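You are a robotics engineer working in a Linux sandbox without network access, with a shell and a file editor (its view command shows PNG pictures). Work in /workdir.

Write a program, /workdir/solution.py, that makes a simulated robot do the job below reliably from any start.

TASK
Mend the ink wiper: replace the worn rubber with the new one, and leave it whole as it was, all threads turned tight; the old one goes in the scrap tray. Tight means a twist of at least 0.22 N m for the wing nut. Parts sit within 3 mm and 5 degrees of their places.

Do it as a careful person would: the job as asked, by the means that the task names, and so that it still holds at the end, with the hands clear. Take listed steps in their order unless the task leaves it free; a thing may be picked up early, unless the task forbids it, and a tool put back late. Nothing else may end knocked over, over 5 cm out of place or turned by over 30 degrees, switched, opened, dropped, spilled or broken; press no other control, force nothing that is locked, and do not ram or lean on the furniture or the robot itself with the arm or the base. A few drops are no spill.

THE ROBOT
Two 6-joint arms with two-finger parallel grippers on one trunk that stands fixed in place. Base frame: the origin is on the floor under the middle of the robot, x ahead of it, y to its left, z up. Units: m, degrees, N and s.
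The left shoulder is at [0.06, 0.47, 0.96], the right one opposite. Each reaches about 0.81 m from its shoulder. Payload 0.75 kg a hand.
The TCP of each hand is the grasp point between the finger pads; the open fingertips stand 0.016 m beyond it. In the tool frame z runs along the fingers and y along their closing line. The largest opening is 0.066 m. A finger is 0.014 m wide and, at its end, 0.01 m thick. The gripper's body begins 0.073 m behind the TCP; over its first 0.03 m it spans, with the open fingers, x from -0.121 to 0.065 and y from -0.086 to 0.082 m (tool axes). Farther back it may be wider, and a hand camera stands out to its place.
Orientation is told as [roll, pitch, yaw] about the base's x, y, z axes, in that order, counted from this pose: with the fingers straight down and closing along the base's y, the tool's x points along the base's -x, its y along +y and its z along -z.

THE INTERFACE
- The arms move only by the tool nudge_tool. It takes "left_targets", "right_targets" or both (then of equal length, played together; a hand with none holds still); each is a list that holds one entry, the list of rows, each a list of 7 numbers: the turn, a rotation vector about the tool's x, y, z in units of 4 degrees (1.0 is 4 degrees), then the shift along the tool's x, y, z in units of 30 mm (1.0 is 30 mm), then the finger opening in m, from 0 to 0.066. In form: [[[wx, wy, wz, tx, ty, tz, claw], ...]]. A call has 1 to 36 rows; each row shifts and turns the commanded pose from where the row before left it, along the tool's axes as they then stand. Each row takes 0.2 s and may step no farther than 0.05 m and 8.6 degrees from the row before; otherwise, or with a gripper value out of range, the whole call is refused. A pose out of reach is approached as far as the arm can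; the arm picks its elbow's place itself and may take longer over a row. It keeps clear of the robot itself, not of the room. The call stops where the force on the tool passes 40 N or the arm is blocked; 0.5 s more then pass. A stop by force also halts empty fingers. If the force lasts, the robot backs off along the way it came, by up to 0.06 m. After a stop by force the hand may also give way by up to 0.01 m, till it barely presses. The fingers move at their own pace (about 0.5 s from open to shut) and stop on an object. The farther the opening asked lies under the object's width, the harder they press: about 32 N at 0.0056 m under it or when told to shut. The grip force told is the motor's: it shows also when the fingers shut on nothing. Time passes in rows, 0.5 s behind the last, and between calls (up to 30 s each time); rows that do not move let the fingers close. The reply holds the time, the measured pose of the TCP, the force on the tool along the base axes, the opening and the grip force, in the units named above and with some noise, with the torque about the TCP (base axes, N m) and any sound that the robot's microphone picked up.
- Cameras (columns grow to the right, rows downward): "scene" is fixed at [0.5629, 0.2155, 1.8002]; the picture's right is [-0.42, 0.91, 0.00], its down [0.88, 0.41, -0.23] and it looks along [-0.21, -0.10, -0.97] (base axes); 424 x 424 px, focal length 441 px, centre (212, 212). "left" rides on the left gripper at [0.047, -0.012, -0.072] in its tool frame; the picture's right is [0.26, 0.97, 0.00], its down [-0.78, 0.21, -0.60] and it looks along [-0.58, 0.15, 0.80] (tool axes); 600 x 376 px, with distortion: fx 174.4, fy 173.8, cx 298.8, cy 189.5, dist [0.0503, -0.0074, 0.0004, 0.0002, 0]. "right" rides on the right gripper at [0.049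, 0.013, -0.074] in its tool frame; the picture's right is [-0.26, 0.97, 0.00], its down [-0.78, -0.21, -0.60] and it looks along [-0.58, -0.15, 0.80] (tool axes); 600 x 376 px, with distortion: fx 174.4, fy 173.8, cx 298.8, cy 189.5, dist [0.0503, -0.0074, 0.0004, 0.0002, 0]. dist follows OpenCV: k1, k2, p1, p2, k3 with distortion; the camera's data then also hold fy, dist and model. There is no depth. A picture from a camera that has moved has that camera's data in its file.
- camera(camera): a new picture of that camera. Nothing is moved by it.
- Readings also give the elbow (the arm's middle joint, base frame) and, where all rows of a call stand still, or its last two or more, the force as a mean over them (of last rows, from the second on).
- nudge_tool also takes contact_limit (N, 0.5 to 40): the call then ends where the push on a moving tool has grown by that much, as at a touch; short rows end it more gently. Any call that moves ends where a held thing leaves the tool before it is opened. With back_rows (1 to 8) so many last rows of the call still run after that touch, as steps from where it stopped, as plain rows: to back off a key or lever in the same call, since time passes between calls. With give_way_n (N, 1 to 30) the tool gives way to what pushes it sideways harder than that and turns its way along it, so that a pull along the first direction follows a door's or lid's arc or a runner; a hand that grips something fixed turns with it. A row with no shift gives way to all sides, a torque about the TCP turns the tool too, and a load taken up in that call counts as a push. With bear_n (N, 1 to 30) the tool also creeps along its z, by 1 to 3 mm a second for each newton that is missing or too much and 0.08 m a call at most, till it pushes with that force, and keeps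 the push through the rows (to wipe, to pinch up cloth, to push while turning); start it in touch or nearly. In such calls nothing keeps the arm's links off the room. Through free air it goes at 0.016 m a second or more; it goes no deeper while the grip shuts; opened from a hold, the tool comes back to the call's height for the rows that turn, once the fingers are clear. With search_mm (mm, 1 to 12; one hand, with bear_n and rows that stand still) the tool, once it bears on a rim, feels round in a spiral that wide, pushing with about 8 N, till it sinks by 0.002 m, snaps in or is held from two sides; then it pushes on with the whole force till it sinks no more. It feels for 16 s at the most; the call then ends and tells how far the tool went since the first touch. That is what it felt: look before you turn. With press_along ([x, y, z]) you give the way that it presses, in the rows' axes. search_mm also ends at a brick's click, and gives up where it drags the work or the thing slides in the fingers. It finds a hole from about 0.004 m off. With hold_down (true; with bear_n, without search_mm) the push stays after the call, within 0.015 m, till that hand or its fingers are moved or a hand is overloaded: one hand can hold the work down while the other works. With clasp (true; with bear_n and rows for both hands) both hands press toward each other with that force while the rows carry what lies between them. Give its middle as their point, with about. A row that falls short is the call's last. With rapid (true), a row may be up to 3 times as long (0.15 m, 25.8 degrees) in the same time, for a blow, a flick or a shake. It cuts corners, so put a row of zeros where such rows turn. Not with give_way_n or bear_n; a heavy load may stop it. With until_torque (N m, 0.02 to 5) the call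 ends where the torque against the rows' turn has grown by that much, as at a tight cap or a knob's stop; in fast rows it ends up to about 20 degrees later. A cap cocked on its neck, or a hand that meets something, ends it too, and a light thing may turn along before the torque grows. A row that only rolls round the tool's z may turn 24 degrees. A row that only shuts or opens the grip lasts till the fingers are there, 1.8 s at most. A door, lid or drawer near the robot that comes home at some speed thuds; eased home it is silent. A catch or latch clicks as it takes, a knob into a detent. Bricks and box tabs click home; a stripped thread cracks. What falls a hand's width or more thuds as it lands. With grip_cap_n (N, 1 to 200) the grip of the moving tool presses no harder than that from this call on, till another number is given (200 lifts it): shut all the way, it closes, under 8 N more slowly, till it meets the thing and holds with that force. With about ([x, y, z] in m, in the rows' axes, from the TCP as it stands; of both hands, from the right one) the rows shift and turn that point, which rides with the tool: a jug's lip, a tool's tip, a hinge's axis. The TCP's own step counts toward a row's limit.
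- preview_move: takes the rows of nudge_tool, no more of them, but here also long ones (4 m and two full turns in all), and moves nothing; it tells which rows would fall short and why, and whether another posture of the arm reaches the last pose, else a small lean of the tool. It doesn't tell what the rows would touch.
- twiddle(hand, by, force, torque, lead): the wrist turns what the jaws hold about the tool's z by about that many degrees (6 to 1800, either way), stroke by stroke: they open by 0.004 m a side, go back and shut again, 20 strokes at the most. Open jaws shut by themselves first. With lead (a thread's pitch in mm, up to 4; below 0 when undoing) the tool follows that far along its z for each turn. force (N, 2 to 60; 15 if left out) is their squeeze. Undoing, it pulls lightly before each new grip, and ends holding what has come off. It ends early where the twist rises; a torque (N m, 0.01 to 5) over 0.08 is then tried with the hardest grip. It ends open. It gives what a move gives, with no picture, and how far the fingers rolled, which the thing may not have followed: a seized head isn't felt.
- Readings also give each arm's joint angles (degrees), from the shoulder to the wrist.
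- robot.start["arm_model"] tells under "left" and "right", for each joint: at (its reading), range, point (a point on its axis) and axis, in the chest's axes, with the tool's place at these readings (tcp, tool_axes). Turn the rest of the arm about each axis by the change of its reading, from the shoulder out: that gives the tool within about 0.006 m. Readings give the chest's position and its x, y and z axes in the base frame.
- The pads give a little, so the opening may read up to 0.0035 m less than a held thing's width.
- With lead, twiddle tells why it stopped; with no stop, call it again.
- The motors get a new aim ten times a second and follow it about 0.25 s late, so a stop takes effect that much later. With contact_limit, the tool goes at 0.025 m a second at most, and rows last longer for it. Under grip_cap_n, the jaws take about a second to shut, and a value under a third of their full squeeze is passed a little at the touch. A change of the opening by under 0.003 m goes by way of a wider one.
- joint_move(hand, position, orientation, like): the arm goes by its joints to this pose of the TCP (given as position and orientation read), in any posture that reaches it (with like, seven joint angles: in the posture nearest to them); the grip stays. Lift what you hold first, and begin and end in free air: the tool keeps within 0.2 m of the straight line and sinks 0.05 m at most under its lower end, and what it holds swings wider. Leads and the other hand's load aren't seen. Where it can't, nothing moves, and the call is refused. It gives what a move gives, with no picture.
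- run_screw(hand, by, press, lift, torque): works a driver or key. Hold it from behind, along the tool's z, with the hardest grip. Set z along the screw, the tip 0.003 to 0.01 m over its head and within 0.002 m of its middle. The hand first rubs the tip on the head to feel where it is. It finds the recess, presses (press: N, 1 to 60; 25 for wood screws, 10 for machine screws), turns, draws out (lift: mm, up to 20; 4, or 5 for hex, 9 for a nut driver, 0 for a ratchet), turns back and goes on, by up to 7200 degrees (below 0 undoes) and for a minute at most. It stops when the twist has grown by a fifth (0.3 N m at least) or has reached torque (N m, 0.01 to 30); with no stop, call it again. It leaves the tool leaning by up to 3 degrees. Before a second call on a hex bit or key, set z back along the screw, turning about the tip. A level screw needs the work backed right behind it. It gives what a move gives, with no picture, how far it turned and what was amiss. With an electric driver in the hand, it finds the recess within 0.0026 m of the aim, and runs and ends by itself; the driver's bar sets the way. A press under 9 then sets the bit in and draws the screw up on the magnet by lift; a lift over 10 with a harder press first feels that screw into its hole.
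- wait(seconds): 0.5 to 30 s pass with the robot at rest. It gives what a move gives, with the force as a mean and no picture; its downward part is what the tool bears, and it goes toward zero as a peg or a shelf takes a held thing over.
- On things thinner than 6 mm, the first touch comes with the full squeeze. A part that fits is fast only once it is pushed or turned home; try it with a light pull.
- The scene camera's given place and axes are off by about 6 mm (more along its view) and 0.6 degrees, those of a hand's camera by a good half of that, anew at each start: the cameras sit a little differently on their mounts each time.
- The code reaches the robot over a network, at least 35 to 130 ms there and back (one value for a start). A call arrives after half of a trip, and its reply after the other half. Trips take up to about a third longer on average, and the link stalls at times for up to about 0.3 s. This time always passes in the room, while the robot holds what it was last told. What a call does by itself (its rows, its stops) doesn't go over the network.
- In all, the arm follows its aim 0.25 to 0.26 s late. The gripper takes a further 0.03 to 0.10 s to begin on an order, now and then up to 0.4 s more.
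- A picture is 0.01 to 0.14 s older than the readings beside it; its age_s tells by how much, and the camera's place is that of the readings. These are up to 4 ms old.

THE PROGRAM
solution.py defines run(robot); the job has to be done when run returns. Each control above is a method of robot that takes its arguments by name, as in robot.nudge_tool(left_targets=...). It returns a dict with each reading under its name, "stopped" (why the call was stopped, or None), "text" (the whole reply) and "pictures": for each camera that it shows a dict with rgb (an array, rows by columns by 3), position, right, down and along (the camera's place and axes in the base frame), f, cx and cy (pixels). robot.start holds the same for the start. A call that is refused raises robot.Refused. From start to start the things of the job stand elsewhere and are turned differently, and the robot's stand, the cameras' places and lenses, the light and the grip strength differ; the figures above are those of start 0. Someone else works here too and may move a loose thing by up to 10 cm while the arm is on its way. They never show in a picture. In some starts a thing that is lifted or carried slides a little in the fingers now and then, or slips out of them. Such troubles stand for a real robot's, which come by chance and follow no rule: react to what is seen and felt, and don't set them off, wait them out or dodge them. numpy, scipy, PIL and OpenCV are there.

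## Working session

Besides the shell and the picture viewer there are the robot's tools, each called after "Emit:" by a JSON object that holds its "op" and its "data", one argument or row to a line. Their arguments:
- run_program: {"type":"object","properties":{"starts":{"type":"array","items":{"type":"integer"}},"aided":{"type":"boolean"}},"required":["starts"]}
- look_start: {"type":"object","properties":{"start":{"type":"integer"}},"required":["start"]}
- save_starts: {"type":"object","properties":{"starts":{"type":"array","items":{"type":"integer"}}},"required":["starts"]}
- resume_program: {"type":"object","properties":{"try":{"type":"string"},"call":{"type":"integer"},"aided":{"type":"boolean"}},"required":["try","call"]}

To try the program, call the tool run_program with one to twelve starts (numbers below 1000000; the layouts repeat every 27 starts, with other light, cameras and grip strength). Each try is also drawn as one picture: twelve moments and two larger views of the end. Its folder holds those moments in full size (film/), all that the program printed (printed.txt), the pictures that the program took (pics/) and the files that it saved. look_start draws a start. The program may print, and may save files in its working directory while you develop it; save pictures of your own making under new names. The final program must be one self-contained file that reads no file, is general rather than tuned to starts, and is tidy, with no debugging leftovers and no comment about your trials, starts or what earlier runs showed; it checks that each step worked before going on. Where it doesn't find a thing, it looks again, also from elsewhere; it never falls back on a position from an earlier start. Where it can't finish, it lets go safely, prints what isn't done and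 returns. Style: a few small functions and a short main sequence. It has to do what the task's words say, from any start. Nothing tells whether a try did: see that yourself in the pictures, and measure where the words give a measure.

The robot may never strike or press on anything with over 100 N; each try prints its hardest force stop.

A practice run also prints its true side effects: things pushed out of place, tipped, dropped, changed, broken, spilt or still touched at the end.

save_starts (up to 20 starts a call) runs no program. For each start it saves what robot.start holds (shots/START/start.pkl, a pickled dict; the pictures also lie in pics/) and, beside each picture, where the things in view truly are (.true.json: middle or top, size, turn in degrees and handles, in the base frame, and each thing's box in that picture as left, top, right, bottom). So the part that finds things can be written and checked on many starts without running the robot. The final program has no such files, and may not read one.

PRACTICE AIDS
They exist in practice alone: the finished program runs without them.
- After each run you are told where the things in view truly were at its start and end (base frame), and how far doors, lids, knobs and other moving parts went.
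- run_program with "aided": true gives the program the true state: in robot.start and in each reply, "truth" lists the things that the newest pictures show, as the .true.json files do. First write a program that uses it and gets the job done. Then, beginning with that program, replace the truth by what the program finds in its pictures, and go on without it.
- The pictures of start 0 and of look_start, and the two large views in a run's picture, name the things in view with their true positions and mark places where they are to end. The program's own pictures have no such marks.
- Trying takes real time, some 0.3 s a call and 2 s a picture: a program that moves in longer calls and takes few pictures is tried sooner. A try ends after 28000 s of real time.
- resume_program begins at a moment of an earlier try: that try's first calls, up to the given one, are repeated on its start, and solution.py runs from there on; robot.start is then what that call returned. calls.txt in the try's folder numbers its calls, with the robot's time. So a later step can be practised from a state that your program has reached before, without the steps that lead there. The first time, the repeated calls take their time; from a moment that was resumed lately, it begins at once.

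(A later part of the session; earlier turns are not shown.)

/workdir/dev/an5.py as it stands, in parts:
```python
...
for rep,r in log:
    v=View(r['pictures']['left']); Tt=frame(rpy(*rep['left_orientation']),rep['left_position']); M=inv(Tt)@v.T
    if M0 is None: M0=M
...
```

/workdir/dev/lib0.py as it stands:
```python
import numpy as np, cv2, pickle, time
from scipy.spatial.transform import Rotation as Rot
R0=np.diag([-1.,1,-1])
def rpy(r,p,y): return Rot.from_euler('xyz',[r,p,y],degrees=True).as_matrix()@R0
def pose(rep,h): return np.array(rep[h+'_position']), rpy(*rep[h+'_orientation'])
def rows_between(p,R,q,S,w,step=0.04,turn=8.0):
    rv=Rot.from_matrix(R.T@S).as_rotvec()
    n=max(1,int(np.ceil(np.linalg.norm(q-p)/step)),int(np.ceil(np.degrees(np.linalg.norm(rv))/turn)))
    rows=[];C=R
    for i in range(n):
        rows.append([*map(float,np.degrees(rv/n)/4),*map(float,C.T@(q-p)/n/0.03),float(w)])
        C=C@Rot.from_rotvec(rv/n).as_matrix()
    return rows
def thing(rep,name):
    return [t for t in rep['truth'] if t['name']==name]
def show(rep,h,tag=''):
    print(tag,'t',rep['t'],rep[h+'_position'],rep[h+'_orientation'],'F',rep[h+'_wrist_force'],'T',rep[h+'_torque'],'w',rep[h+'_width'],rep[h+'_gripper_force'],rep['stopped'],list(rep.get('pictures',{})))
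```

```bash
cd /workdir/dev; cat > p1_base.py <<'EOF'
"""Mend the ink wiper: nuts off, bar off, worn rubber to the tray, new rubber on, bar on, nuts tight."""
from collections import namedtuple

import cv2
import numpy as np
from scipy.ndimage import map_coordinates
from scipy.spatial.transform import Rotation

# ---------------------------------------------------------------- frames


def frame(rot=np.eye(3), at=(0, 0, 0)):
    T = np.eye(4)
    T[:3, :3], T[:3, 3] = rot, at
    return T


def shift(x=0, y=0, z=0):
    return frame(at=(x, y, z))


def turn(axes, degrees):
    return frame(Rotation.from_euler(axes, degrees, degrees=True).as_matrix())


def twist(v):
    return frame(Rotation.from_rotvec(v[3:]).as_matrix(), v[:3])


def rotvec(T):
    return Rotation.from_matrix(T[:3, :3]).as_rotvec()


def inv(T):
    return frame(T[:3, :3].T, -T[:3, :3].T @ T[:3, 3])


def apply(T, points):
    return np.asarray(points) @ T[:3, :3].T + T[:3, 3]


def unit(v):
    return v / np.maximum(np.linalg.norm(v, axis=-1, keepdims=True), 1e-12)


def heading(T):
    return np.degrees(np.arctan2(T[1, 0], T[0, 0]))


def gap(A, B):
    return np.linalg.norm(A[:3, 3] - B[:3, 3])


def angle(A, B):
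    return np.degrees(np.linalg.norm(rotvec(inv(A) @ B)))


DOWN = frame(np.diag([-1.0, 1.0, -1.0]))


class Trouble(Exception):
    """A step could not be done."""


EOF
cat > p2_vision.py <<'EOF'
# ---------------------------------------------------------------- the parts, as boxes
# Each has x along its length, y toward the handle's grip, and its origin underneath, between the studs.

Box = namedtuple('Box', 'low high stuff radius', defaults=(0.0,))
BENCH = 0.75
STUD = 0.055
BED, THICK = 0.010, 0.008
HANDLE = [Box((-.09, -.014, 0), (.09, .032, BED), 'wood'),
          Box((-.09, .015, BED), (-.02, .032, .018), 'wood'),
          Box((.02, .015, BED), (.09, .032, .018), 'wood'),
          Box((-.09, .032, 0), (.09, .061, .026), 'wood', .003)]
WORN = [Box((-.09, -.036, 0), (.09, .014, THICK), 'worn')]
NEW = [Box((-.09, -.036, 0), (.09, .014, THICK), 'new')]
BAR = [Box((-.09, -.013, 0), (.09, .013, THICK), 'steel')]
# Rough colour of the top and of the sides.
COLOURS = {'bench': [(115, 112, 108)] * 2, 'wood': [(220, 155, 100), (120, 80, 45)],
           'worn': [(245, 150, 55), (140, 70, 20)], 'new': [(80, 165, 105), (40, 95, 58)],
           'steel': [(235, 230, 228), (115, 100, 90)], 'hidden': [(np.nan,) * 3] * 2}


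def placed(boxes, x=0, y=0, z=0):
    return [b._replace(low=np.add(b.low, (x, y, z)), high=np.add(b.high, (x, y, z))) for b in boxes]


# ---------------------------------------------------------------- pictures


class View:
    """A picture with its lens, and with the camera's place in the base frame."""

    def __init__(self, picture):
        self.rgb = picture['rgb'].astype(np.float32)
        self.focal = np.array([picture['f'], picture.get('fy', picture['f'])])
        self.centre = np.array([picture['cx'], picture['cy']])
        self.dist = np.array(picture.get('dist', np.zeros(5)), float)
        axes = np.array([picture['right'], picture['down'], picture['along']]).T
        self.pose = frame(Rotation.from_matrix(axes).as_matrix(), picture['position'])
        self.clear = np.ones(self.rgb.shape[:2], np.float32)

    def pixels(self, points):
        """Where points of the base frame show."""
        p = apply(inv(self.pose), points)
        x, y = (p[..., i] / np.maximum(p[..., 2], 1e-3) for i in (0, 1))
        k1, k2, p1, p2, k3 = self.dist
        r = np.minimum(x * x + y * y, 6)
        g = 1 + r * (k1 + r * (k2 + r * k3))
        bent = [x * g + 2 * p1 * x * y + p2 * (r + 2 * x * x), y * g + p1 * (r + 2 * y * y) + 2 * p2 * x * y]
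        return np.stack(bent, -1) * self.focal + self.centre

    def rays(self, pixels):
        lens = np.array([[self.focal[0], 0, self.centre[0]], [0, self.focal[1], self.centre[1]], [0, 0, 1]])
        flat = cv2.undistortPointsIter(np.asarray(pixels, float).reshape(-1, 1, 2), lens, self.dist,
                                       None, None, (cv2.TERM_CRITERIA_COUNT, 12, 0)).reshape(-1, 2)
        return unit(np.c_[flat, np.ones(len(flat))] @ self.pose[:3, :3].T)

    def on_plane(self, pixels, plane):
        """Where these pixels lie on the x-y plane of a frame, in that frame."""
        eye, rays = apply(inv(plane), self.pose[:3, 3]), self.rays(pixels) @ plane[:3, :3]
        return eye - rays * (eye[2] / rays[:, 2:])

    def shows(self, pixels):
        return sample(self.clear, pixels) > .99


def sample(image, pixels):
    if image.ndim == 3:
        return np.stack([sample(image[..., c], pixels) for c in range(image.shape[2])], -1)
    return map_coordinates(image, [pixels[..., 1], pixels[..., 0]], order=1)


def cast(bodies, eye, rays):
    """The distance at which each ray meets a box of these (boxes, pose) pairs, and the colour there."""
    far = np.full(len(rays), np.inf)
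    colour = np.tile(np.array(COLOURS['bench'][0], float), (len(rays), 1))
    for boxes, pose in bodies:
        start, ways = apply(inv(pose), eye), rays @ pose[:3, :3] + 1e-12
        for box in boxes:
            a = (np.add(box.low, .3 * box.radius) - start) / ways
            b = (np.subtract(box.high, .3 * box.radius) - start) / ways
            entry = np.minimum(a, b)
            near = entry.max(1)
            hit = (near > 0) & (near < np.maximum(a, b).min(1)) & (near < far)
            far[hit] = near[hit]
            colour[hit] = np.array(COLOURS[box.stuff], float)[(entry.argmax(1)[hit] != 2).astype(int)]
    return far, colour


def box_edges(box, eye, spacing):
    """Points along the edges of a box that face the eye, each with its edge's direction."""
    corners = np.array([np.add(box.low, box.radius), np.subtract(box.high, box.radius)])
    faces = np.array([eye < corners[0], eye > corners[1]])
    for axis in range(3):
        i, j = (axis + 1) % 3, (axis + 2) % 3
        along = np.arange(corners[0, axis] + .002, corners[1, axis] - .0015, spacing / (1 if axis == 0 else 2))
        for a, b in ((0, 0), (0, 1), (1, 0), (1, 1)):
            seen = int(faces[a, i]) + int(faces[b, j])
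            if seen == 0 or (seen == 2 and box.radius) or not len(along):
                continue
            points, way, out = np.zeros((len(along), 3)), np.eye(3)[axis], np.zeros(3)
            points[:, axis], points[:, i], points[:, j] = along, corners[a, i], corners[b, j]
            out[i], out[j] = 2 * a - 1, 2 * b - 1
            side = unit(np.cross(way, points[0] - eye))
            yield np.c_[points + box.radius * side * np.sign(side @ out), np.tile(way, (len(along), 1))]


def across(view, points, ways):
    """The pixels of edge points, and the direction across each edge in the picture."""
    pixels = view.pixels(points)
    run = unit(view.pixels(points + 1e-4 * ways) - pixels)
    return pixels, np.c_[run[:, 1], -run[:, 0]]


def expected_edges(view, boxes, pose, others):
    """The visible edge points of a body, the change of colour across each, and how far it stands alone."""
    eye, bodies = view.pose[:3, 3], [(boxes, pose), *others]
    found = np.vstack([e for box in boxes if box.stuff != 'hidden'
                       for e in box_edges(box, apply(inv(pose), eye), .003)])
    points = apply(pose, found[:, :3])
    pixels, normals = across(view, points, found[:, 3:] @ pose[:3, :3].T)
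    free = cast(bodies, eye, unit(points - eye))[0] > np.linalg.norm(points - eye, axis=1) - .002
    free &= view.shows(pixels - 3 * normals) & view.shows(pixels + 3 * normals)
    found, pixels, normals = found[free], pixels[free], normals[free]
    if not len(found):
        return found[:, :3], normals, np.zeros((0, 3)), np.zeros(0)
    a, b, c, d = (cast(bodies, eye, view.rays(pixels + k * normals))[1] for k in (-3, -1.2, 1.2, 3))
    keep = np.abs(c - b).sum(1) > 1
    alone = np.where(np.abs(a - b).sum(1) + np.abs(d - c).sum(1) < 1, 1, .4)
    return found[keep, :3], normals[keep], (c - b)[keep], alone[keep]


def snap(view, pixels, normals, change, reach):
    """The offset from each pixel to the likeliest step of the expected kind, and whether there is one."""
    probe = change - .8 * change.mean(1, keepdims=True)
    probe /= (probe * change).sum(1, keepdims=True)
    steps = np.arange(-reach - 2, reach + 2.01, .5)
    profile = (sample(view.rgb, pixels[:, None] + normals[:, None] * steps[:, None]) * probe[:, None]).sum(2)
    rise, steps = profile[:, 4:] - profile[:, :-4], steps[2:-2]
    peak = (rise[:, 1:-1] >= rise[:, :-2]) & (rise[:, 1:-1] > rise[:, 2:])
    score = np.where(peak, rise[:, 1:-1] * np.exp(-.5 * (steps[1:-1] / reach) ** 2), 0)
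    n, k = np.arange(len(pixels)), score.argmax(1) + 1
    a, b, c = rise[n, k - 1], rise[n, k], rise[n, k + 1]
    offset = steps[k] + .25 * (a - c) / np.minimum(a - 2 * b + c, -1e-9)
    return offset, (score.max(1) > .12) & view.shows(pixels + normals * offset[:, None])


def settle(misses, spread, weights, scale, x):
    """Robust least squares for a small twist x, kept near zero by its likely spread."""
    for _ in range(4):
        miss = misses(x)
        slope = np.stack([(misses(x + d) - miss) / 1e-6 for d in 1e-6 * np.eye(len(x))], 1)
        w = weights / (1 + (miss / scale) ** 2) ** 2 / max(scale, 1) ** 2
        normal = slope.T @ (slope * w[:, None]) + np.diag(1 / np.square(spread))
        x = x - np.linalg.solve(normal, slope.T @ (w * miss) + x / np.square(spread))
    return x, misses(x), np.sqrt(np.diag(np.linalg.inv(normal)))


Fit = namedtuple('Fit', 'pose share count doubt')


def fit_edges(view, boxes, guess, others=(), reaches=(8, 6, 4, 3, 2), spread=(.01, .1)):
    """Refine a body's pose by its edges; share tells how many of them were met."""
    x, spread = np.zeros(6), np.repeat(spread, 3) if len(spread) == 2 else spread
    for reach in reaches:
        points, normals, change, alone = expected_edges(view, boxes, guess @ twist(x), others)
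        if len(points) < 12:
            return Fit(guess, 0, 0, np.ones(6))
        pixels = view.pixels(apply(guess @ twist(x), points))
        offset, met = snap(view, pixels, normals, change, reach)
        pixels += normals * offset[:, None]
        x, miss, doubt = settle(lambda v: ((view.pixels(apply(guess @ twist(v), points)) - pixels) * normals).sum(1),
                                spread, met * alone, reach / 2.5, x)
    good = met & (np.abs(miss) < 1)
    return Fit(guess @ twist(x), (good * alone).sum() / alone.sum(), int(good.sum()), doubt)


EOF
cat > dbg.py <<'EOF'
import pickle,sys,glob,json
for f in ('p1_base.py','p2_vision.py'): exec(open('/workdir/dev/'+f).read())
np.set_printoptions(suppress=True,linewidth=200,precision=2)
def toolpose(rep,h): return shift(*rep[h+'_position'])@turn('xyz',rep[h+'_orientation'])@DOWN
def overlay(view,bodies,sc=3,im=None,crop=True,pad=25):
    if im is None: im=cv2.resize(np.clip(view.rgb[:,:,::-1],0,255).astype(np.uint8),None,fx=sc,fy=sc,interpolation=cv2.INTER_CUBIC)
    al=[]
    for k,(boxes,pose) in enumerate(bodies):
        P,n,ch,alone=expected_edges(view,boxes,pose,[b for j,b in enumerate(bodies) if j!=k])
        if not len(P): continue
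        uv=view.pixels(apply(pose,P)); off,met=snap(view,uv,n,ch,2); al.append(uv)
        for q,m,o in zip(uv,met,off):
            cv2.circle(im,tuple(np.round(((q+.5)*sc-.5)*16).astype(int)),20,(255,0,0) if m and abs(o)<1 else (0,0,255) if m else (255,0,255),-1,cv2.LINE_AA,4)
    if crop and al:
        al=np.vstack(al); lo=np.maximum(al.min(0)-pad,0)*sc; hi=(al.max(0)+pad)*sc
        im=im[int(lo[1]):int(hi[1]),int(lo[0]):int(hi[0])]
    return im
def sheet(ims,cols,out='/workdir/dev/a.png',size=None):
    if size: ims=[cv2.resize(i,None,fx=min(size/i.shape[0],size/i.shape[1]),fy=min(size/i.shape[0],size/i.shape[1]),interpolation=cv2.INTER_AREA) for i in ims]
    H=max(i.shape[0] for i in ims);W=max(i.shape[1] for i in ims)
    ims=[cv2.copyMakeBorder(i,0,H-i.shape[0],0,W-i.shape[1],0) for i in ims]
    while len(ims)%cols: ims.append(ims[0]*0)
    cv2.imwrite(out,np.vstack([np.hstack(ims[i:i+cols]) for i in range(0,len(ims),cols)]))
def six(T): return np.r_[T[:3,3]*1000,np.degrees(rotvec(T))]
EOF
cat > an6.py <<'EOF'
exec(open('dbg.py').read())
import time
log=pickle.load(open('../runs/006_start10/log.pkl','rb'))
W=shift(.3805,.166,.75)@turn('z',-93)
boxes=HANDLE+placed(WORN,z=BED)+placed(BAR,z=BED+THICK)
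ims=[];out=[]
for i,(rep,r) in enumerate(log):
    v=View(r['pictures']['left'])
    v.clear=1-cv2.dilate(cv2.morphologyEx(((v.rgb.max(2)<62)&(np.ptp(v.rgb,axis=2)<22)).astype(np.uint8),cv2.MORPH_OPEN,np.ones((5,5))),np.ones((3,3))).astype(np.float32)
    t=time.time(); f=fit_edges(v,boxes,W,reaches=(12,10,8,6,4,3,2,2))
    print(i,six(inv(W)@f.pose),round(f.share,2),f.count,f.doubt*1000,round(time.time()-t,2))
    out.append((v,f.pose,f.share))
    if i in(6,10,13,16,19,21): ims.append(overlay(v,[(boxes,f.pose)],4))
sheet(ims,3,size=620)
pickle.dump([(log[i][1]['pictures']['left'],v.clear,p,s) for i,(v,p,s) in enumerate(out)],open('w10.pkl','wb'))
EOF
python3 an6.py
```

```text
0 [-0.84 -3.4  -2.04 -0.03 -1.59  0.13] 0.89 476 [0.18 0.14 0.29 6.83 9.12 1.69] 0.22
1 [-0.83 -3.37 -1.93  0.09 -1.47  0.15] 0.87 454 [0.18 0.14 0.3  6.94 9.76 1.7 ] 0.22
2 [-0.42 -3.25 -2.1  -0.45 -1.43  0.21] 0.91 472 [ 0.19  0.16  0.31  7.83 10.37  1.72] 0.22
3 [-0.46 -3.43 -1.96 -0.87 -1.73  0.17] 0.94 479 [0.17 0.16 0.29 7.64 8.91 1.69] 0.19
4 [-0.84 -3.45 -2.01 -0.78 -2.29  0.1 ] 0.95 480 [0.17 0.16 0.28 7.36 8.39 1.65] 0.24
5 [-0.82 -3.52 -2.01 -0.71 -2.3   0.12] 0.94 476 [0.17 0.15 0.28 7.23 8.35 1.66] 0.24
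6 [-1.72 -3.66 -1.5   0.79 -1.05  0.3 ] 0.9 440 [0.17 0.1  0.17 4.88 5.19 1.28] 0.22
7 [-1.74 -4.16 -1.03 -0.41 -0.94  0.56] 0.8 330 [0.18 0.11 0.16 5.39 5.33 1.22] 0.19
8 [-1.56 -4.03 -0.33 -0.3   0.03  0.44] 0.77 394 [0.12 0.08 0.14 3.72 2.96 1.02] 0.2
9 [-4.02 -1.5  -0.59  0.77 -0.72  0.19] 0.78 261 [0.09 0.15 0.2  3.63 2.71 1.82] 0.15
10 [-3.7   1.79 -1.25  0.36 -0.35  0.27] 0.87 559 [0.09 0.11 0.21 4.55 2.55 1.01] 0.28
11 [-2.69  0.98  0.03  0.45 -0.72 -0.26] 0.91 571 [0.28 0.17 0.28 4.15 2.33 1.77] 0.29
12 [-5.06  1.89 -2.23  0.23 -0.18  0.32] 0.92 481 [0.5  0.13 0.23 4.14 1.96 1.47] 0.25
13 [-3.57  1.81 -3.86  0.58 -0.11  0.28] 0.88 526 [0.5  0.11 0.18 3.46 1.97 1.5 ] 0.19
14 [-3.65  1.78 -1.46  0.46 -0.49  0.31] 0.92 610 [0.26 0.16 0.37 5.86 3.27 1.33] 0.25
15 [-1.44  3.56 -1.72 -0.67  0.23  0.22] 0.78 397 [0.09 0.12 0.2  7.02 3.6  1.21] 0.23
16 [ 1.16  4.33 -1.86 -0.27 -0.82  0.79] 0.7 282 [0.15 0.12 0.24 5.12 5.39 2.19] 0.22
17 [-3.35 -0.26 -1.86  0.4  -0.4   0.42] 0.82 347 [0.15 0.17 0.29 5.72 5.36 1.81] 0.22
18 [ 2.78 -2.9  -1.1   0.5  -0.64  0.32] 0.84 316 [0.28 0.12 0.28 5.39 3.85 1.39] 0.2
19 [ 3.72 -1.41 -1.6   0.14 -0.17  0.32] 0.82 428 [0.08 0.11 0.21 6.14 3.02 1.12] 0.22
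20 [-1.19 -3.12 -1.56  1.44 -0.75  0.4 ] 0.78 295 [0.25 0.28 0.34 4.65 5.56 3.56] 0.17
21 [-1.48 -3.27 -1.68  1.83 -1.02 -0.42] 0.8 216 [0.22 0.32 0.24 3.59 2.92 4.32] 0.13
```

View /workdir/dev/a.png

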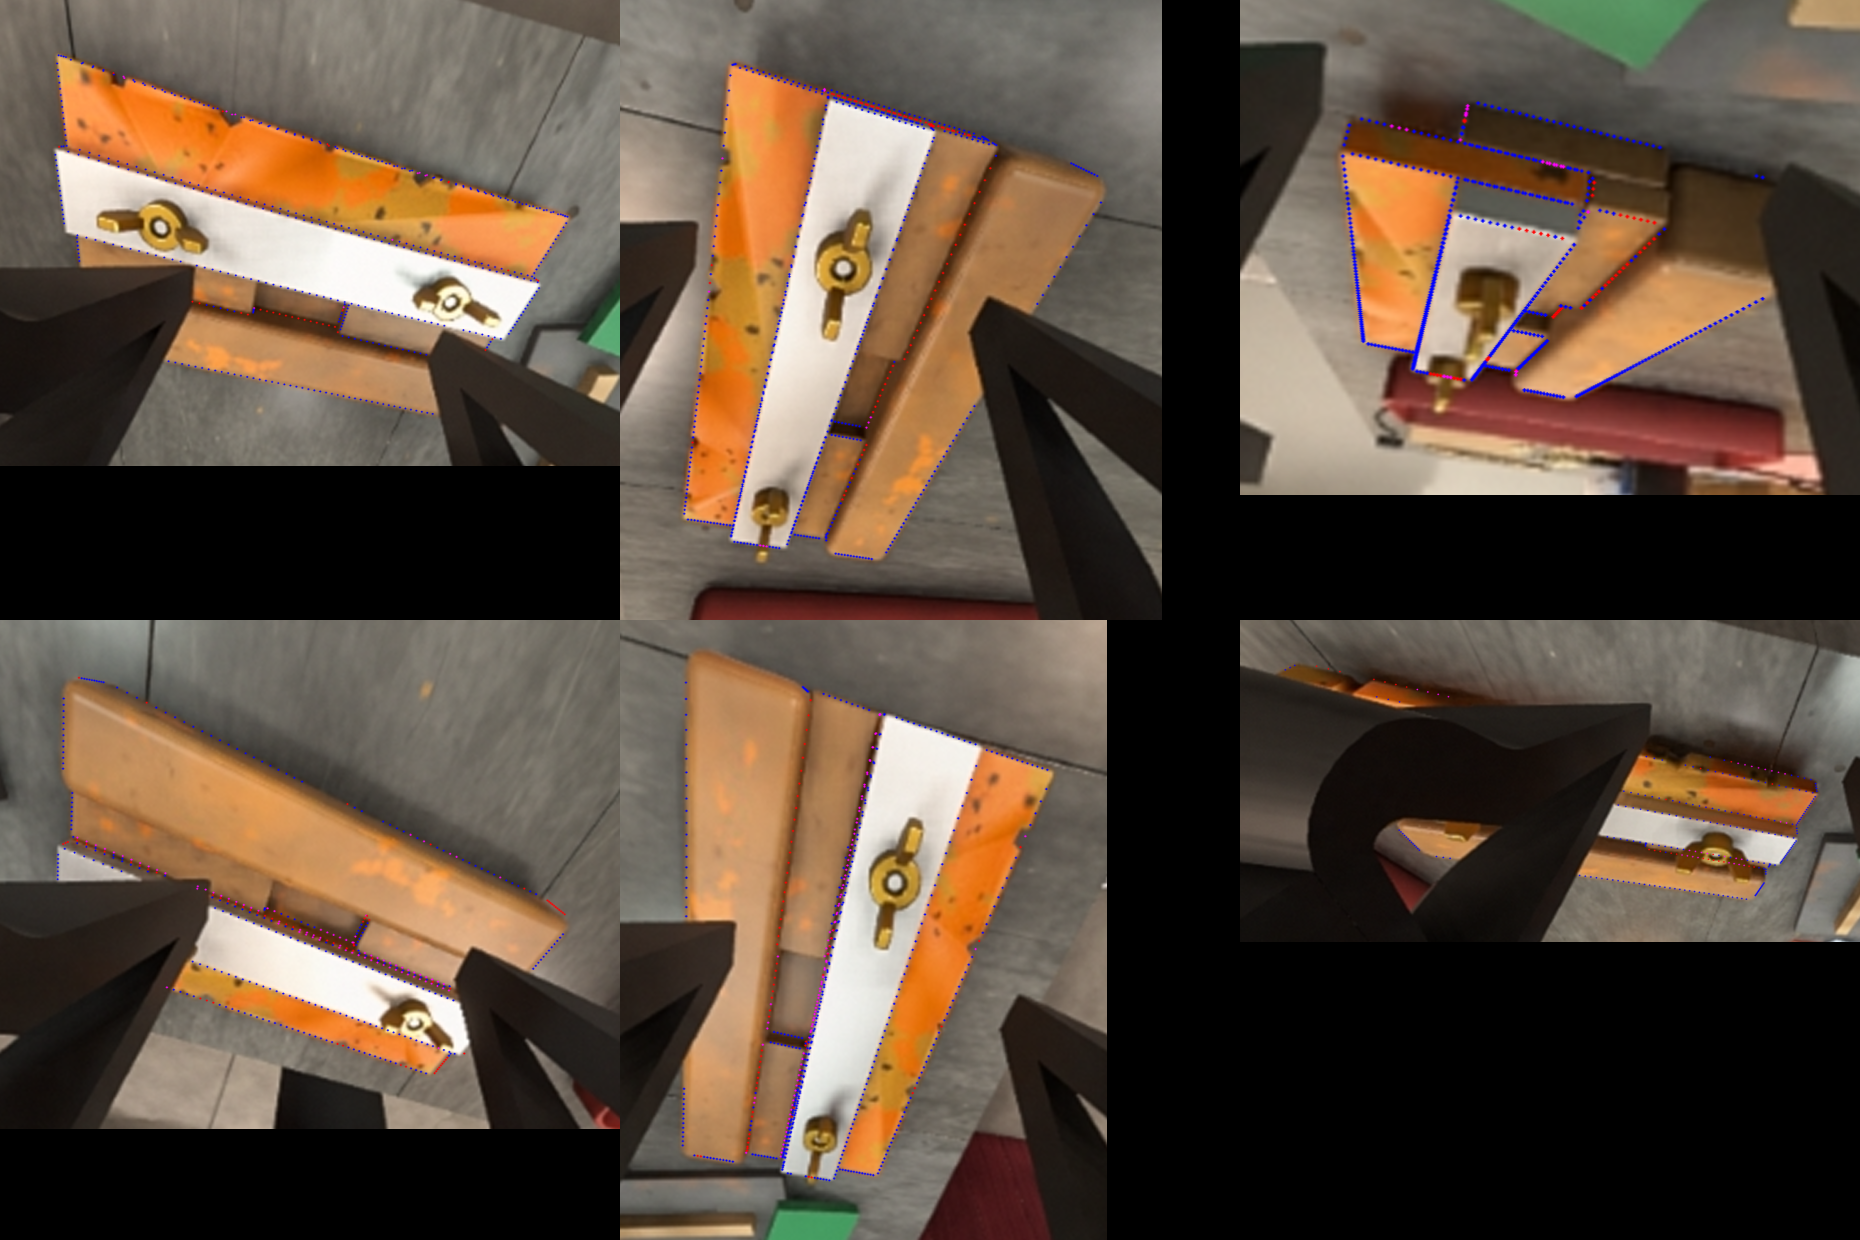

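```bash
cd /workdir/dev; cat > an7.py <<'EOF'
exec(open('dbg.py').read())
from scipy.spatial import cKDTree
from scipy.optimize import least_squares
D=pickle.load(open('w10.pkl','rb'))[5:]
names='bedf shf back shz notch gf gb gz gr rf rb gl hl bw'.split()
p=np.array([-14,15,32,18,20,32,61,26,3,-36,14,90,90,13.])/1000
def model(p):
    bedf,shf,back,shz,notch,gf,gb,gz,gr,rf,rb,gl,hl,bw=p
    return [Box((-hl,bedf,0),(hl,back,BED),'wood'),Box((-hl,shf,BED),(-notch,back,shz),'wood'),Box((notch,shf,BED),(hl,back,shz),'wood'),Box((-gl,gf,0),(gl,gb,gz),'wood',gr),Box((-.09,rf,.01),(.09,rb,.018),'worn'),Box((-.09,-bw,.018),(.09,bw,.026),'steel')]
V=[]
for pic,clear,pose,s in D:
    v=View(pic); v.clear=clear; V.append([v,pose])
for it in range(5):
    n=len(p); H=np.diag(np.r_[np.ones(n)/.003**2,np.ones(6*len(V))*1e-3]); g=np.zeros(len(H))
    for k,(v,pose) in enumerate(V):
        eye=apply(inv(pose),v.pose[:3,3]); allp=lambda p:np.vstack([e for b in model(p) for e in box_edges(b,eye,.003)])[:,:3]
        P,nr,ch,al=expected_edges(v,model(p),pose,[]); A=allp(p); idx=cKDTree(A).query(P)[1]
        uv=v.pixels(apply(pose,P)); off,met=snap(v,uv,nr,ch,2.5); q=uv+nr*off[:,None]
        f=lambda P,T:((v.pixels(apply(T,P))-q)*nr).sum(1)
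        r=f(P,pose); J=np.zeros((len(r),len(H)))
        for j in range(n):
            B=allp(p+np.eye(n)[j]*1e-8)
            if len(B)!=len(A): B=allp(p-np.eye(n)[j]*1e-8); J[:,j]=-(f(B[idx],pose)-r)/1e-8 if len(B)==len(A) else 0
            else: J[:,j]=(f(B[idx],pose)-r)/1e-8
        for j in range(6): J[:,n+6*k+j]=(f(P,pose@twist(np.eye(6)[j]*1e-7))-r)/1e-7
        w=met*al**2/(1+(r/.8)**2)**2; H+=J.T@(J*w[:,None]); g+=J.T@(w*r)
    d=-np.linalg.solve(H,g); p=p+d[:n]
    for k in range(len(V)): V[k][1]=V[k][1]@twist(d[n+6*k:n+6*k+6])
    print(dict(zip(names,np.round(p*1000,2).tolist())))
print(np.sqrt(np.diag(np.linalg.inv(H)))[:n]*1000)
log=pickle.load(open('../runs/006_start10/log.pkl','rb'))[5:]
C=[inv(v.pose)@pose for v,pose in V]; T=[toolpose(r,'left') for r,_ in log]
M0=inv(T[0])@V[0][0].pose; W0=V[0][1]
def res(x):
    M=twist(x[:6])@M0; W=W0@twist(x[6:]); return np.concatenate([six(inv(W)@t@M@c)*[1,1,1,1.5,1.5,1.5] for t,c in zip(T,C)]+[x[2:3]*10])
r=least_squares(res,np.zeros(12),loss='soft_l1'); M=twist(r.x[:6])@M0
print('told',six(M0),'fit',six(M),'W',six(inv(shift(.3805,.166,.75)@turn('z',-93))@W0@twist(r.x[6:]))); print(r.fun[:-1].reshape(-1,6))
pickle.dump([(D[k][0],V[k][1]) for k in range(len(V))],open('w10b.pkl','wb'))
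EOF
time python3 an7.py
```

```text
{'bedf': -13.65, 'shf': 14.87, 'back': 31.03, 'shz': 17.76, 'notch': 20.12, 'gf': 31.55, 'gb': 60.9, 'gz': 27.11, 'gr': 3.97, 'rf': -36.36, 'rb': 13.54, 'gl': 89.89, 'hl': 89.93, 'bw': 13.0}
{'bedf': -13.43, 'shf': 14.62, 'back': 30.96, 'shz': 17.84, 'notch': 20.19, 'gf': 31.28, 'gb': 61.0, 'gz': 27.6, 'gr': 4.63, 'rf': -36.44, 'rb': 13.09, 'gl': 89.97, 'hl': 89.89, 'bw': 13.0}
{'bedf': -13.3, 'shf': 14.39, 'back': 30.95, 'shz': 17.9, 'notch': 20.23, 'gf': 31.23, 'gb': 61.03, 'gz': 27.81, 'gr': 4.83, 'rf': -36.45, 'rb': 12.89, 'gl': 90.02, 'hl': 89.86, 'bw': 13.0}
{'bedf': -13.24, 'shf': 14.24, 'back': 30.93, 'shz': 17.94, 'notch': 20.23, 'gf': 31.22, 'gb': 61.0, 'gz': 27.9, 'gr': 4.87, 'rf': -36.46, 'rb': 12.63, 'gl': 90.03, 'hl': 89.84, 'bw': 13.0}
{'bedf': -13.26, 'shf': 14.22, 'back': 30.92, 'shz': 17.97, 'notch': 20.22, 'gf': 31.25, 'gb': 60.95, 'gz': 27.92, 'gr': 4.76, 'rf': -36.46, 'rb': 12.35, 'gl': 90.0, 'hl': 89.83, 'bw': 13.0}
[0.37 0.13 0.07 0.12 0.12 0.32 0.2  0.33 0.81 0.05 0.13 0.23 0.08 0.02]
told [ 48.7  -12.14 -73.7  -31.17 -23.95  72.46] fit [ 44.33 -15.29 -73.15 -31.31 -23.58  72.8 ] W [ 0.95  0.15 -2.72  0.3  -0.35  0.16]
[[ 0.27  0.41 -0.32 -0.48 -0.57 -0.17]
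 [-0.18  0.04  0.57  0.12 -0.04 -0.08]
 [-0.4  -0.58 -0.48  0.02  0.08  0.47]
 [ 0.11 -0.51 -0.43 -0.12  0.08  0.19]
 [-0.04 -0.44  0.39 -0.1  -0.07 -0.13]
 [ 0.07  0.02  0.45  0.18  0.1   0.09]
 [ 0.69  0.27  1.08 -0.39 -0.25  0.08]
 [-1.02 -0.02 -0.24  0.07  0.67  0.11]
 [-0.5  -0.1  -0.61  0.52  0.95  0.1 ]
 [ 0.52 -0.36  0.27  0.2  -0.17 -0.18]
 [ 0.2  -0.03  0.06 -0.13  0.09  0.06]
 [-0.2  -0.12 -0.06 -0.   -0.3   0.12]
 [ 0.05  0.28 -0.33  0.07  0.17 -0.34]
 [ 0.21 -0.1   0.03 -0.26 -0.28 -0.12]
 [ 0.19  0.29 -0.09 -0.19  0.17 -0.19]
 [ 0.03  0.37  0.16  0.42 -0.01  0.17]
 [-0.2   0.52 -0.16  0.08 -0.36 -0.15]]
real	0m11.297s
user	0m19.138s
sys	0m0.349s
```

```bash
cd /workdir; cat > dev/e5.py <<'EOF'
def run(robot):
    rep=robot.start
    b=thing(rep,'clamp bar')[0]; c=np.array(b['centre'])
    log=[]
    def go(h,q,S,w=0.066):
        nonlocal rep
        p,R=pose(rep,h)
        rows=rows_between(p,R,np.array(q),S,w)+[[0,0,0,0,0,0,w]]*3
        rep=robot.nudge_tool(**{h+'_targets':[rows]})
    go('right',[0.3,-0.35,1.0],rpy(0,0,0))
    for h,s in (('left',1),('right',-1)):
        for y,w in ((0,.066),(50,.045),(100,.025),(0,.012),(-60,.055),(-120,.035),(-170,.066)):
            go(h,c+[-0.01,0.03*s,0.10],rpy(0,0,y*s),w)
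            r=robot.camera(camera=h); log.append((h,{k:v for k,v in rep.items() if k!='pictures'},r['pictures'][h]))
        go(h,c+[-0.01,0.03*s,0.12],rpy(0,0,-60*s),w)
        go(h,[0.3,0.35*s,1.0],rpy(0,0,0))
    pickle.dump((b,log),open('log.pkl','wb'))
EOF
cat dev/lib0.py dev/e5.py > solution.py
```

```text
(no output)
```

Emit:
{"op": "run_program", "data": {
  "starts": [1,3,4,14,16],
  "aided": true
}}

```text
start 1: the program ran to its end; ended at 57 s after 33 calls; force stops 0; side effects: none; picture: runs/007_start1/film.png
truly, at the start (base frame, m): wiper handle middle [0.432, 0.018, 0.767], turned -35.0 degrees; new rubber middle [0.289, 0.233, 0.769], turned -122.0 degrees; clamp bar middle [0.418, -0.002, 0.772], turned -35.0 degrees; wing nut middle [0.373, 0.03, 0.785], turned -35.0 degrees; wing nut middle [0.463, -0.033, 0.785], turned -35.0 degrees; worn rubber middle [0.412, -0.011, 0.764], turned -35.0 degrees; tray top [0.351, -0.257, 0.754], turned -104.0 degrees; scrap tray middle [0.351, -0.257, 0.765], turned -104.0 degrees; spares board middle [0.333, 0.253, 0.759], turned -103.0 degrees; rubber band middle [0.408, -0.431, 0.751], turned -90.0 degrees; cord offcut middle [0.461, -0.432, 0.752]; jar lid middle [0.514, -0.476, 0.813], turned -90.0 degrees; lead connector middle [0.688, -0.289, 0.755], turned 95.0 degrees; plastic sleeve middle [0.748, -0.024, 0.84]; plastic sleeve middle [0.749, -0.024, 0.84]; sleeve block middle [0.75, -0.025, 0.837], turned -88.0 degrees
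truly, at the end (base frame, m): wiper handle middle [0.432, 0.018, 0.767], turned -35.0 degrees; new rubber middle [0.289, 0.233, 0.769], turned -122.0 degrees; clamp bar middle [0.418, -0.002, 0.772], turned -35.0 degrees; wing nut middle [0.373, 0.03, 0.785], turned -35.0 degrees; wing nut middle [0.463, -0.033, 0.785], turned -35.0 degrees; worn rubber middle [0.412, -0.011, 0.764], turned -35.0 degrees; tray top [0.351, -0.257, 0.754], turned -104.0 degrees; spares board middle [0.333, 0.253, 0.759], turned -103.0 degrees; scrap tray middle [0.351, -0.257, 0.765], turned -104.0 degrees; rubber band middle [0.408, -0.431, 0.751], turned -90.0 degrees; cord offcut middle [0.461, -0.432, 0.752]; jar lid middle [0.514, -0.476, 0.813], turned -90.0 degrees; cloth scrap middle [0.476, 0.408, 0.751]; rubber band middle [0.43, -0.505, 0.754], turned -90.0 degrees; rubber band middle [0.439, -0.5, 0.755], turned -90.0 degrees; rubber band middle [0.432, -0.501, 0.752], turned -90.0 degrees

start 3: the program ran to its end; ended at 59 s after 33 calls; force stops 0; side effects: none; picture: runs/007_start3/film.png
truly, at the start (base frame, m): wiper handle middle [0.406, 0.033, 0.767], turned -75.0 degrees; new rubber middle [0.418, 0.33, 0.772], turned -117.0 degrees; clamp bar middle [0.383, 0.027, 0.772], turned -75.0 degrees; wing nut middle [0.369, 0.08, 0.785], turned -75.0 degrees; wing nut middle [0.397, -0.026, 0.785], turned -75.0 degrees; worn rubber middle [0.372, 0.024, 0.764], turned -75.0 degrees; tray top [0.43, -0.169, 0.754], turned -77.0 degrees; spares board middle [0.405, 0.332, 0.759], turned -85.0 degrees; scrap tray middle [0.43, -0.169, 0.765], turned -77.0 degrees; foam offcut middle [0.635, 0.344, 0.752]; flowered cloth middle [0.643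, 0.411, 0.753]; cloth scrap middle [0.526, 0.508, 0.751]; rubber band middle [0.458, -0.331, 0.751], turned -90.0 degrees
truly, at the end (base frame, m): wiper handle middle [0.406, 0.033, 0.767], turned -75.0 degrees; new rubber middle [0.418, 0.33, 0.772], turned -117.0 degrees; clamp bar middle [0.383, 0.027, 0.772], turned -75.0 degrees; wing nut middle [0.369, 0.08, 0.785], turned -75.0 degrees; wing nut middle [0.397, -0.026, 0.785], turned -75.0 degrees; worn rubber middle [0.372, 0.024, 0.764], turned -75.0 degrees; tray top [0.43, -0.169, 0.754], turned -77.0 degrees; spares board middle [0.405, 0.332, 0.759], turned -85.0 degrees; cardboard sheet middle [0.375, -0.49, 0.752], turned -90.0 degrees; rubber band middle [0.458, -0.331, 0.751], turned -90.0 degrees; masking tape wad middle [0.432, -0.465, 0.758], turned -115.0 degrees; rubber band middle [0.48, -0.405, 0.754], turned -90.0 degrees; rubber band middle [0.482, -0.401, 0.752], turned -90.0 degrees; bottle cap middle [0.554, -0.503, 0.89], turned -162.0 degrees; rubber band middle [0.489, -0.4, 0.755], turned -90.0 degrees; rubber band middle [0.488, -0.399, 0.751], turned -90.0 degrees

start 4: the program ran to its end; ended at 58 s after 33 calls; force stops 0; side effects: none; picture: runs/007_start4/film.png
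truly, at the start (base frame, m): wiper handle middle [0.408, 0.033, 0.767], turned -75.0 degrees; new rubber middle [0.469, 0.241, 0.772], turned -48.0 degrees; clamp bar middle [0.385, 0.027, 0.772], turned -75.0 degrees; wing nut middle [0.371, 0.08, 0.785], turned -75.0 degrees; wing nut middle [0.4, -0.026, 0.785], turned -75.0 degrees; worn rubber middle [0.374, 0.024, 0.764], turned -75.0 degrees; tray top [0.443, -0.182, 0.754], turned -82.0 degrees; scrap tray middle [0.443, -0.182, 0.765], turned -82.0 degrees; rubber band middle [0.509, -0.331, 0.751], turned -90.0 degrees; spares board middle [0.454, 0.326, 0.759], turned -104.0 degrees; cord offcut middle [0.561, -0.332, 0.752]; rubber band middle [0.53, -0.405, 0.754], turned -90.0 degrees; rubber band middle [0.532, -0.401, 0.752], turned -90.0 degrees; jar lid middle [0.614, -0.376, 0.813], turned -90.0 degrees; rubber band middle [0.539, -0.4, 0.755], turned -90.0 degrees; rubber band middle [0.538, -0.399, 0.751], turned -90.0 degrees
truly, at the end (base frame, m): wiper handle middle [0.408, 0.033, 0.767], turned -75.0 degrees; new rubber middle [0.469, 0.241, 0.772], turned -48.0 degrees; clamp bar middle [0.385, 0.027, 0.772], turned -75.0 degrees; wing nut middle [0.371, 0.08, 0.785], turned -75.0 degrees; wing nut middle [0.4, -0.026, 0.785], turned -75.0 degrees; worn rubber middle [0.374, 0.024, 0.764], turned -75.0 degrees; tray top [0.443, -0.182, 0.754], turned -82.0 degrees; spares board middle [0.454, 0.326, 0.759], turned -104.0 degrees; cardboard sheet middle [0.425, -0.49, 0.752], turned -90.0 degrees; rubber band middle [0.509, -0.331, 0.751], turned -90.0 degrees; scrap tray middle [0.443, -0.182, 0.765], turned -82.0 degrees; masking tape wad middle [0.482, -0.465, 0.758], turned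 -115.0 degrees; rubber band middle [0.53, -0.405, 0.754], turned -90.0 degrees; rubber band middle [0.532, -0.401, 0.752], turned -90.0 degrees; rubber band middle [0.539, -0.4, 0.755], turned -90.0 degrees; rubber band middle [0.538, -0.399, 0.751], turned -90.0 degrees

start 14: the program ran to its end; ended at 57 s after 33 calls; force stops 0; side effects: none; picture: runs/007_start14/film.png
truly, at the start (base frame, m): wiper handle middle [0.432, -0.008, 0.767], turned -113.0 degrees; new rubber middle [0.436, 0.32, 0.768], turned -129.0 degrees; clamp bar middle [0.41, 0.001, 0.772], turned -113.0 degrees; wing nut middle [0.431, 0.051, 0.785], turned -113.0 degrees; wing nut middle [0.389, -0.05, 0.785], turned -113.0 degrees; worn rubber middle [0.399, 0.005, 0.764], turned -113.0 degrees; tray top [0.478, -0.192, 0.754], turned -83.0 degrees; scrap tray middle [0.478, -0.192, 0.765], turned -83.0 degrees; rubber band middle [0.508, -0.381, 0.751], turned -90.0 degrees; cord offcut middle [0.561, -0.382, 0.752]; jar lid middle [0.614, -0.426, 0.813], turned -90.0 degrees; rubber band middle [0.539, -0.45, 0.755], turned -90.0 degrees; rubber band middle [0.532, -0.451, 0.752], turned -90.0 degrees; rubber band middle [0.53, -0.455, 0.754], turned -90.0 degrees; rubber band middle [0.538, -0.449, 0.751], turned -90.0 degrees; pigment jar middle [0.614, -0.426, 0.784], turned -90.0 degrees
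truly, at the end (base frame, m): wiper handle middle [0.432, -0.008, 0.767], turned -113.0 degrees; new rubber middle [0.436, 0.32, 0.768], turned -129.0 degrees; clamp bar middle [0.41, 0.001, 0.772], turned -113.0 degrees; wing nut middle [0.431, 0.051, 0.785], turned -113.0 degrees; wing nut middle [0.389, -0.05, 0.785], turned -113.0 degrees; worn rubber middle [0.399, 0.005, 0.764], turned -113.0 degrees; tray top [0.478, -0.192, 0.754], turned -83.0 degrees; spares board middle [0.436, 0.301, 0.759], turned -84.0 degrees; rubber band middle [0.508, -0.381, 0.751], turned -90.0 degrees; cardboard sheet middle [0.425, -0.54, 0.752], turned -90.0 degrees; scrap tray middle [0.478, -0.192, 0.765], turned -83.0 degrees; rubber band middle [0.53, -0.455, 0.754], turned -90.0 degrees; rubber band middle [0.532, -0.451, 0.752], turned -90.0 degrees; rubber band middle [0.539, -0.45, 0.755], turned -90.0 degrees; rubber band middle [0.538, -0.449, 0.751], turned -90.0 degrees; cord offcut middle [0.561, -0.382, 0.752]

start 16: the program ran to its end; ended at 59 s after 33 calls; force stops 0; side effects: none; picture: runs/007_start16/film.png
truly, at the start (base frame, m): wiper handle middle [0.423, 0.038, 0.767], turned -43.0 degrees; new rubber middle [0.341, 0.282, 0.769], turned 94.0 degrees; clamp bar middle [0.407, 0.021, 0.772], turned -43.0 degrees; wing nut middle [0.367, 0.058, 0.785], turned -43.0 degrees; wing nut middle [0.448, -0.016, 0.785], turned -43.0 degrees; worn rubber middle [0.4, 0.013, 0.764], turned -43.0 degrees; tray top [0.41, -0.178, 0.754], turned -106.0 degrees; scrap tray middle [0.41, -0.178, 0.765], turned -106.0 degrees; rubber band middle [0.459, -0.381, 0.751], turned -90.0 degrees; cord offcut middle [0.511, -0.382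, 0.752]; spares board middle [0.382, 0.313, 0.759], turned -97.0 degrees; jar lid middle [0.564, -0.426, 0.813], turned -90.0 degrees; rubber band middle [0.489, -0.45, 0.755], turned -90.0 degrees; rubber band middle [0.482, -0.451, 0.752], turned -90.0 degrees; rubber band middle [0.48, -0.455, 0.754], turned -90.0 degrees
truly, at the end (base frame, m): wiper handle middle [0.423, 0.038, 0.767], turned -43.0 degrees; new rubber middle [0.341, 0.282, 0.769], turned 94.0 degrees; clamp bar middle [0.407, 0.021, 0.772], turned -43.0 degrees; wing nut middle [0.367, 0.058, 0.785], turned -43.0 degrees; wing nut middle [0.448, -0.016, 0.785], turned -43.0 degrees; worn rubber middle [0.4, 0.013, 0.764], turned -43.0 degrees; tray top [0.41, -0.178, 0.754], turned -106.0 degrees; spares board middle [0.382, 0.313, 0.759], turned -97.0 degrees; rubber band middle [0.459, -0.381, 0.751], turned -90.0 degrees; scrap tray middle [0.41, -0.178, 0.765], turned -106.0 degrees; masking tape wad middle [0.432, -0.515, 0.758], turned -115.0 degrees; cardboard sheet middle [0.375, -0.54, 0.752], turned -90.0 degrees; rubber band middle [0.48, -0.455, 0.754], turned -90.0 degrees; rubber band middle [0.482, -0.451, 0.752], turned -90.0 degrees; rubber band middle [0.489, -0.45, 0.755], turned -90.0 degrees; rubber band middle [0.488, -0.449, 0.751], turned -90.0 degrees
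```

```bash
cd /workdir/dev; python3 - <<'EOF'
s=open('p2_vision.py').read()
a=s.index('HANDLE = ['); b=s.index('BAR = [')
s=s[:a]+'''HANDLE = [Box((-.09, -.0135, 0), (.09, .031, BED), 'wood'),
          Box((-.09, .014, BED), (-.02, .031, .018), 'wood'),
          Box((.02, .014, BED), (.09, .031, .018), 'wood'),
          Box((-.09, .031, 0), (.09, .061, .028), 'wood', .005)]
WORN = [Box((-.09, -.0365, 0), (.09, .0135, THICK), 'worn')]
NEW = [Box((-.09, -.0365, 0), (.09, .0135, THICK), 'new')]
'''+s[b:]
s+='''def plan(view, plane, half, grain):
    """The picture as seen from straight above a plane (rows along its y), and where it is known."""
    x, y = np.meshgrid(*(np.arange(-h, h + grain / 2, grain) for h in np.broadcast_to(half, 2)))
    points = apply(plane, np.stack([x, y, 0 * x], -1))
    pixels = view.pixels(points)
    ahead = unit(points - view.pose[:3, 3]) @ view.pose[:3, 2] > .4
    return sample(view.rgb, pixels), view.shows(pixels) & ahead


def kinds(rgb, known):
    """Masks of the colours that matter, judged against the grey of the bench."""
    level = rgb.mean(-1)
    dull = known & (np.ptp(rgb, axis=-1) < .3 * level) & (level > 30) & (level < 200)
    grey = np.median(rgb[dull], 0) if dull.sum() > 30 else np.full(3, 110.)
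    r, g, b = np.moveaxis(rgb * grey.mean() / grey, -1, 0)
    warm = (r - b > .2 * r + 8) & (g - b > .28 * (r - b)) & (r > .9 * g)
    masks = {'wood': warm, 'worn': warm, 'new': g - np.maximum(r, .9 * b) > .14 * g + 4,
             'red': (r - b > .25 * r + 8) & ~warm & (r > 1.3 * g),
             'steel': (level > min(1.35 * grey.mean(), 225)) & (np.abs(r - b) < .2 * r + 8) & (g < 1.1 * r)}
    return {name: mask & known for name, mask in masks.items()}


def stencil(boxes, degrees, grain):
    """For each stuff, where a turned body shows it from above; 'rim' is a band around the body."""
    n = int(.125 / grain)
    x, y = np.meshgrid(*[np.arange(-n, n + 1) * grain] * 2)
    p = np.stack([x, y], -1) @ turn('z', degrees)[:2, :2]
    tops, rim = {}, np.zeros(x.shape, bool)
    for box in sorted(boxes, key=lambda b: b.high[2]):
        outside = np.maximum(box.low[:2] - p, p - box.high[:2]).max(-1)
        tops = {stuff: mask & (outside > 0) for stuff, mask in tops.items()}
        tops[box.stuff] = tops.get(box.stuff, False) | (outside <= 0)
        rim |= outside < .01
    return tops, rim & ~np.any(list(tops.values()), 0)


def search(view, boxes, plane, reach, swing, grain=.002):
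    """Slide and turn a body's outline over a plane to where the colours match; the pose and the match."""
    boxes = [b for b in boxes if b.stuff != 'hidden']
    height = max(b.high[2] for b in boxes) - .002
    rgb, known = plan(view, plane @ shift(z=height), np.add(reach, int(.125 / grain) * grain), grain)
    masks, best = kinds(rgb, known), (-1, None)
    coloured = np.any([masks[b.stuff] for b in boxes if b.stuff != 'steel'] or [masks['steel']], 0)
    for degrees in np.arange(-swing, swing + 1, 4.0):
        tops, rim = stencil(boxes, degrees, grain)
        layers = [(2. * masks[stuff] - known, top) for stuff, top in tops.items()] + [(-1. * coloured, rim)]
        score = sum(cv2.matchTemplate(a.astype(np.float32), b.astype(np.float32), cv2.TM_CCORR) for a, b in layers)
        row, column = np.unravel_index(score.argmax(), score.shape)
        x, y = (np.array([column, row]) - (np.array(score.shape[::-1]) - 1) / 2) * grain
        match = score.max() / sum(top.sum() for top in tops.values())
        if match > best[0]:
            best = match, plane @ shift(x, y) @ turn('z', degrees)
    return best[1], best[0]


'''
open('p2_vision.py','w').write(s)
EOF
cat > an8.py <<'EOF'
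exec(open('dbg.py').read())
import time
boxes=HANDLE+placed(WORN,z=BED)+placed(BAR,z=BED+THICK)
for s in range(27):
    d=pickle.load(open(f'../shots/{s}/start.pkl','rb')); T=json.load(open(f'../shots/{s}/pics/000_scene.true.json'))['things']
    g=lambda n:[t for t in T if t['name']==n][0]
    v=View(d['pictures']['scene']); t=time.time()
    p,m=search(v,boxes,shift(.45,0,BENCH),(.24,.36),180,.004)
    b=g('clamp bar'); W=shift(*b['centre'][:2],BENCH)@turn('z',b['yaw'])
    f=fit_edges(v,boxes,p,reaches=(3,2,2),spread=(.005,.005,.001,.005,.005,.1))
    o=f'{s} {six(inv(W)@p)[[0,1,5]]} m{m:.2f} {six(inv(W)@f.pose)[[0,1,5]]} {f.share:.2f} {time.time()-t:.1f}s'
    p,m=search(v,NEW,shift(.45,0.2,BENCH+.012),(.24,.4),88,.004)
    b=g('new rubber'); W=shift(*b['centre'][:2],BENCH)@turn('z',b['yaw'])
    print(o,six(inv(W)@p@shift(y=-.0115))[[0,1,5]],f'{m:.2f}')
EOF
python3 an8.py
```

```text
0 [ 4.54 13.17  0.  ] m0.82 [ 6.14 12.45 -0.06] 1.00 0.6s [ -5.18   7.24 180.  ] 0.85
1 [-1.15  1.64  3.  ] m0.77 [-0.08  2.3   0.89] 0.95 0.6s [  -0.51   -1.54 -178.  ] 0.82
2 [ 8.12 11.28 -2.  ] m0.81 [10.07  9.06 -0.48] 0.98 0.6s [  -3.29   16.45 -179.  ] 0.95
3 [-18.75  -4.29  -1.  ] m0.80 [-17.61  -5.43  -0.33] 0.97 0.6s [ -10.72  -16.31 -179.  ] 0.23
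4 [ 4.95 -8.57 -1.  ] m0.75 [  4.42 -10.73   0.61] 0.83 0.6s [ -4.24 -11.72   0.  ] 0.89
5 [0.03 1.   0.  ] m0.77 [-1.25 -0.09  0.03] 0.95 0.6s [  -1.48    1.53 -179.  ] 0.91
6 [ 3.2   2.78 -2.  ] m0.79 [ 4.21  1.84 -0.11] 0.96 0.6s [  -8.58    2.68 -179.  ] 0.48
7 [ 3.45  2.85 -1.  ] m0.82 [ 1.96  2.09 -0.24] 0.91 0.6s [-1.11 -2.58 -2.  ] 0.91
8 [5.58 1.71 0.  ] m0.71 [ 4.9   2.23 -0.19] 0.79 0.6s [24.74 -8.06 -1.  ] 0.60
9 [-10.08  -9.77   2.  ] m0.81 [-10.76  -9.79   1.13] 0.85 0.6s [   4.43  -20.28 -178.  ] 0.88
10 [ 10.56 -10.46   1.  ] m0.75 [ 9.   -8.66  0.44] 0.97 0.6s [-11.41   9.24   1.  ] 0.67
11 [-4.36 -2.65  2.  ] m0.80 [-2.96 -3.97  0.43] 0.99 0.7s [  3.96  -2.57 179.  ] 0.98
12 [12.57 -4.68 -1.  ] m0.73 [16.93 -3.13  0.45] 0.91 0.7s [ -16.58  -10.22 -179.  ] 0.88
13 [ 3.97 -5.02  1.  ] m0.79 [ 4.14 -8.23  0.67] 0.91 0.7s [-5.5  -6.83  0.  ] 0.93
14 [-3.77 11.44  1.  ] m0.87 [-6.   10.19  0.73] 0.98 0.6s [  -7.68    8.02 -179.  ] 0.92
15 [ 0.28 -8.24 -2.  ] m0.82 [ 1.54 -8.85 -0.09] 0.95 0.6s [  2.5   -7.21 177.  ] 0.81
16 [-8.63 -3.94 -1.  ] m0.78 [-8.07 -5.36  0.57] 0.82 0.5s [  6.32  10.08 178.  ] 0.86
17 [10.09 -9.12  1.  ] m0.82 [ 13.6  -10.95  -0.51] 0.96 0.6s [   9.05   15.75 -180.  ] 0.89
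18 [-7.35  9.59 -1.  ] m0.81 [-6.57  6.95 -0.71] 0.97 0.5s [ -10.02    8.74 -179.  ] 0.44
19 [  9.91 -16.48  -2.  ] m0.76 [ 10.38 -18.94   0.08] 0.99 0.6s [ 22.16   3.03 178.  ] 0.88
20 [3. 5. 2.] m0.74 [2.22 3.49 0.38] 0.78 0.6s [2.39 0.55 3.  ] 0.73
21 [-11.89  -6.06   0.  ] m0.83 [-13.21  -6.11  -0.06] 0.98 0.6s [ -10.32  -10.49 -179.  ] 0.90
22 [ 3.43 -5.41 -1.  ] m0.76 [ 4.45 -5.23  0.63] 0.93 0.6s [  -8.24    4.78 -180.  ] 0.87
23 [-3.87  7.28 -2.  ] m0.75 [-1.74  7.28 -0.06] 0.93 0.6s [-10.26   5.24  -2.  ] 0.87
24 [ 12.25 -14.66  -1.  ] m0.81 [  9.28 -14.48  -0.27] 0.97 0.6s [ -19.32   18.04 -180.  ] 0.45
25 [-4.99  7.01 -1.  ] m0.65 [-7.52  6.39  0.26] 0.91 0.6s [   5.18  -12.98 -179.  ] 0.86
26 [ 0.63 -3.1   0.  ] m0.82 [ 1.13 -4.46 -0.29] 0.95 0.6s [-22.37  -7.09 177.  ] 0.38
```

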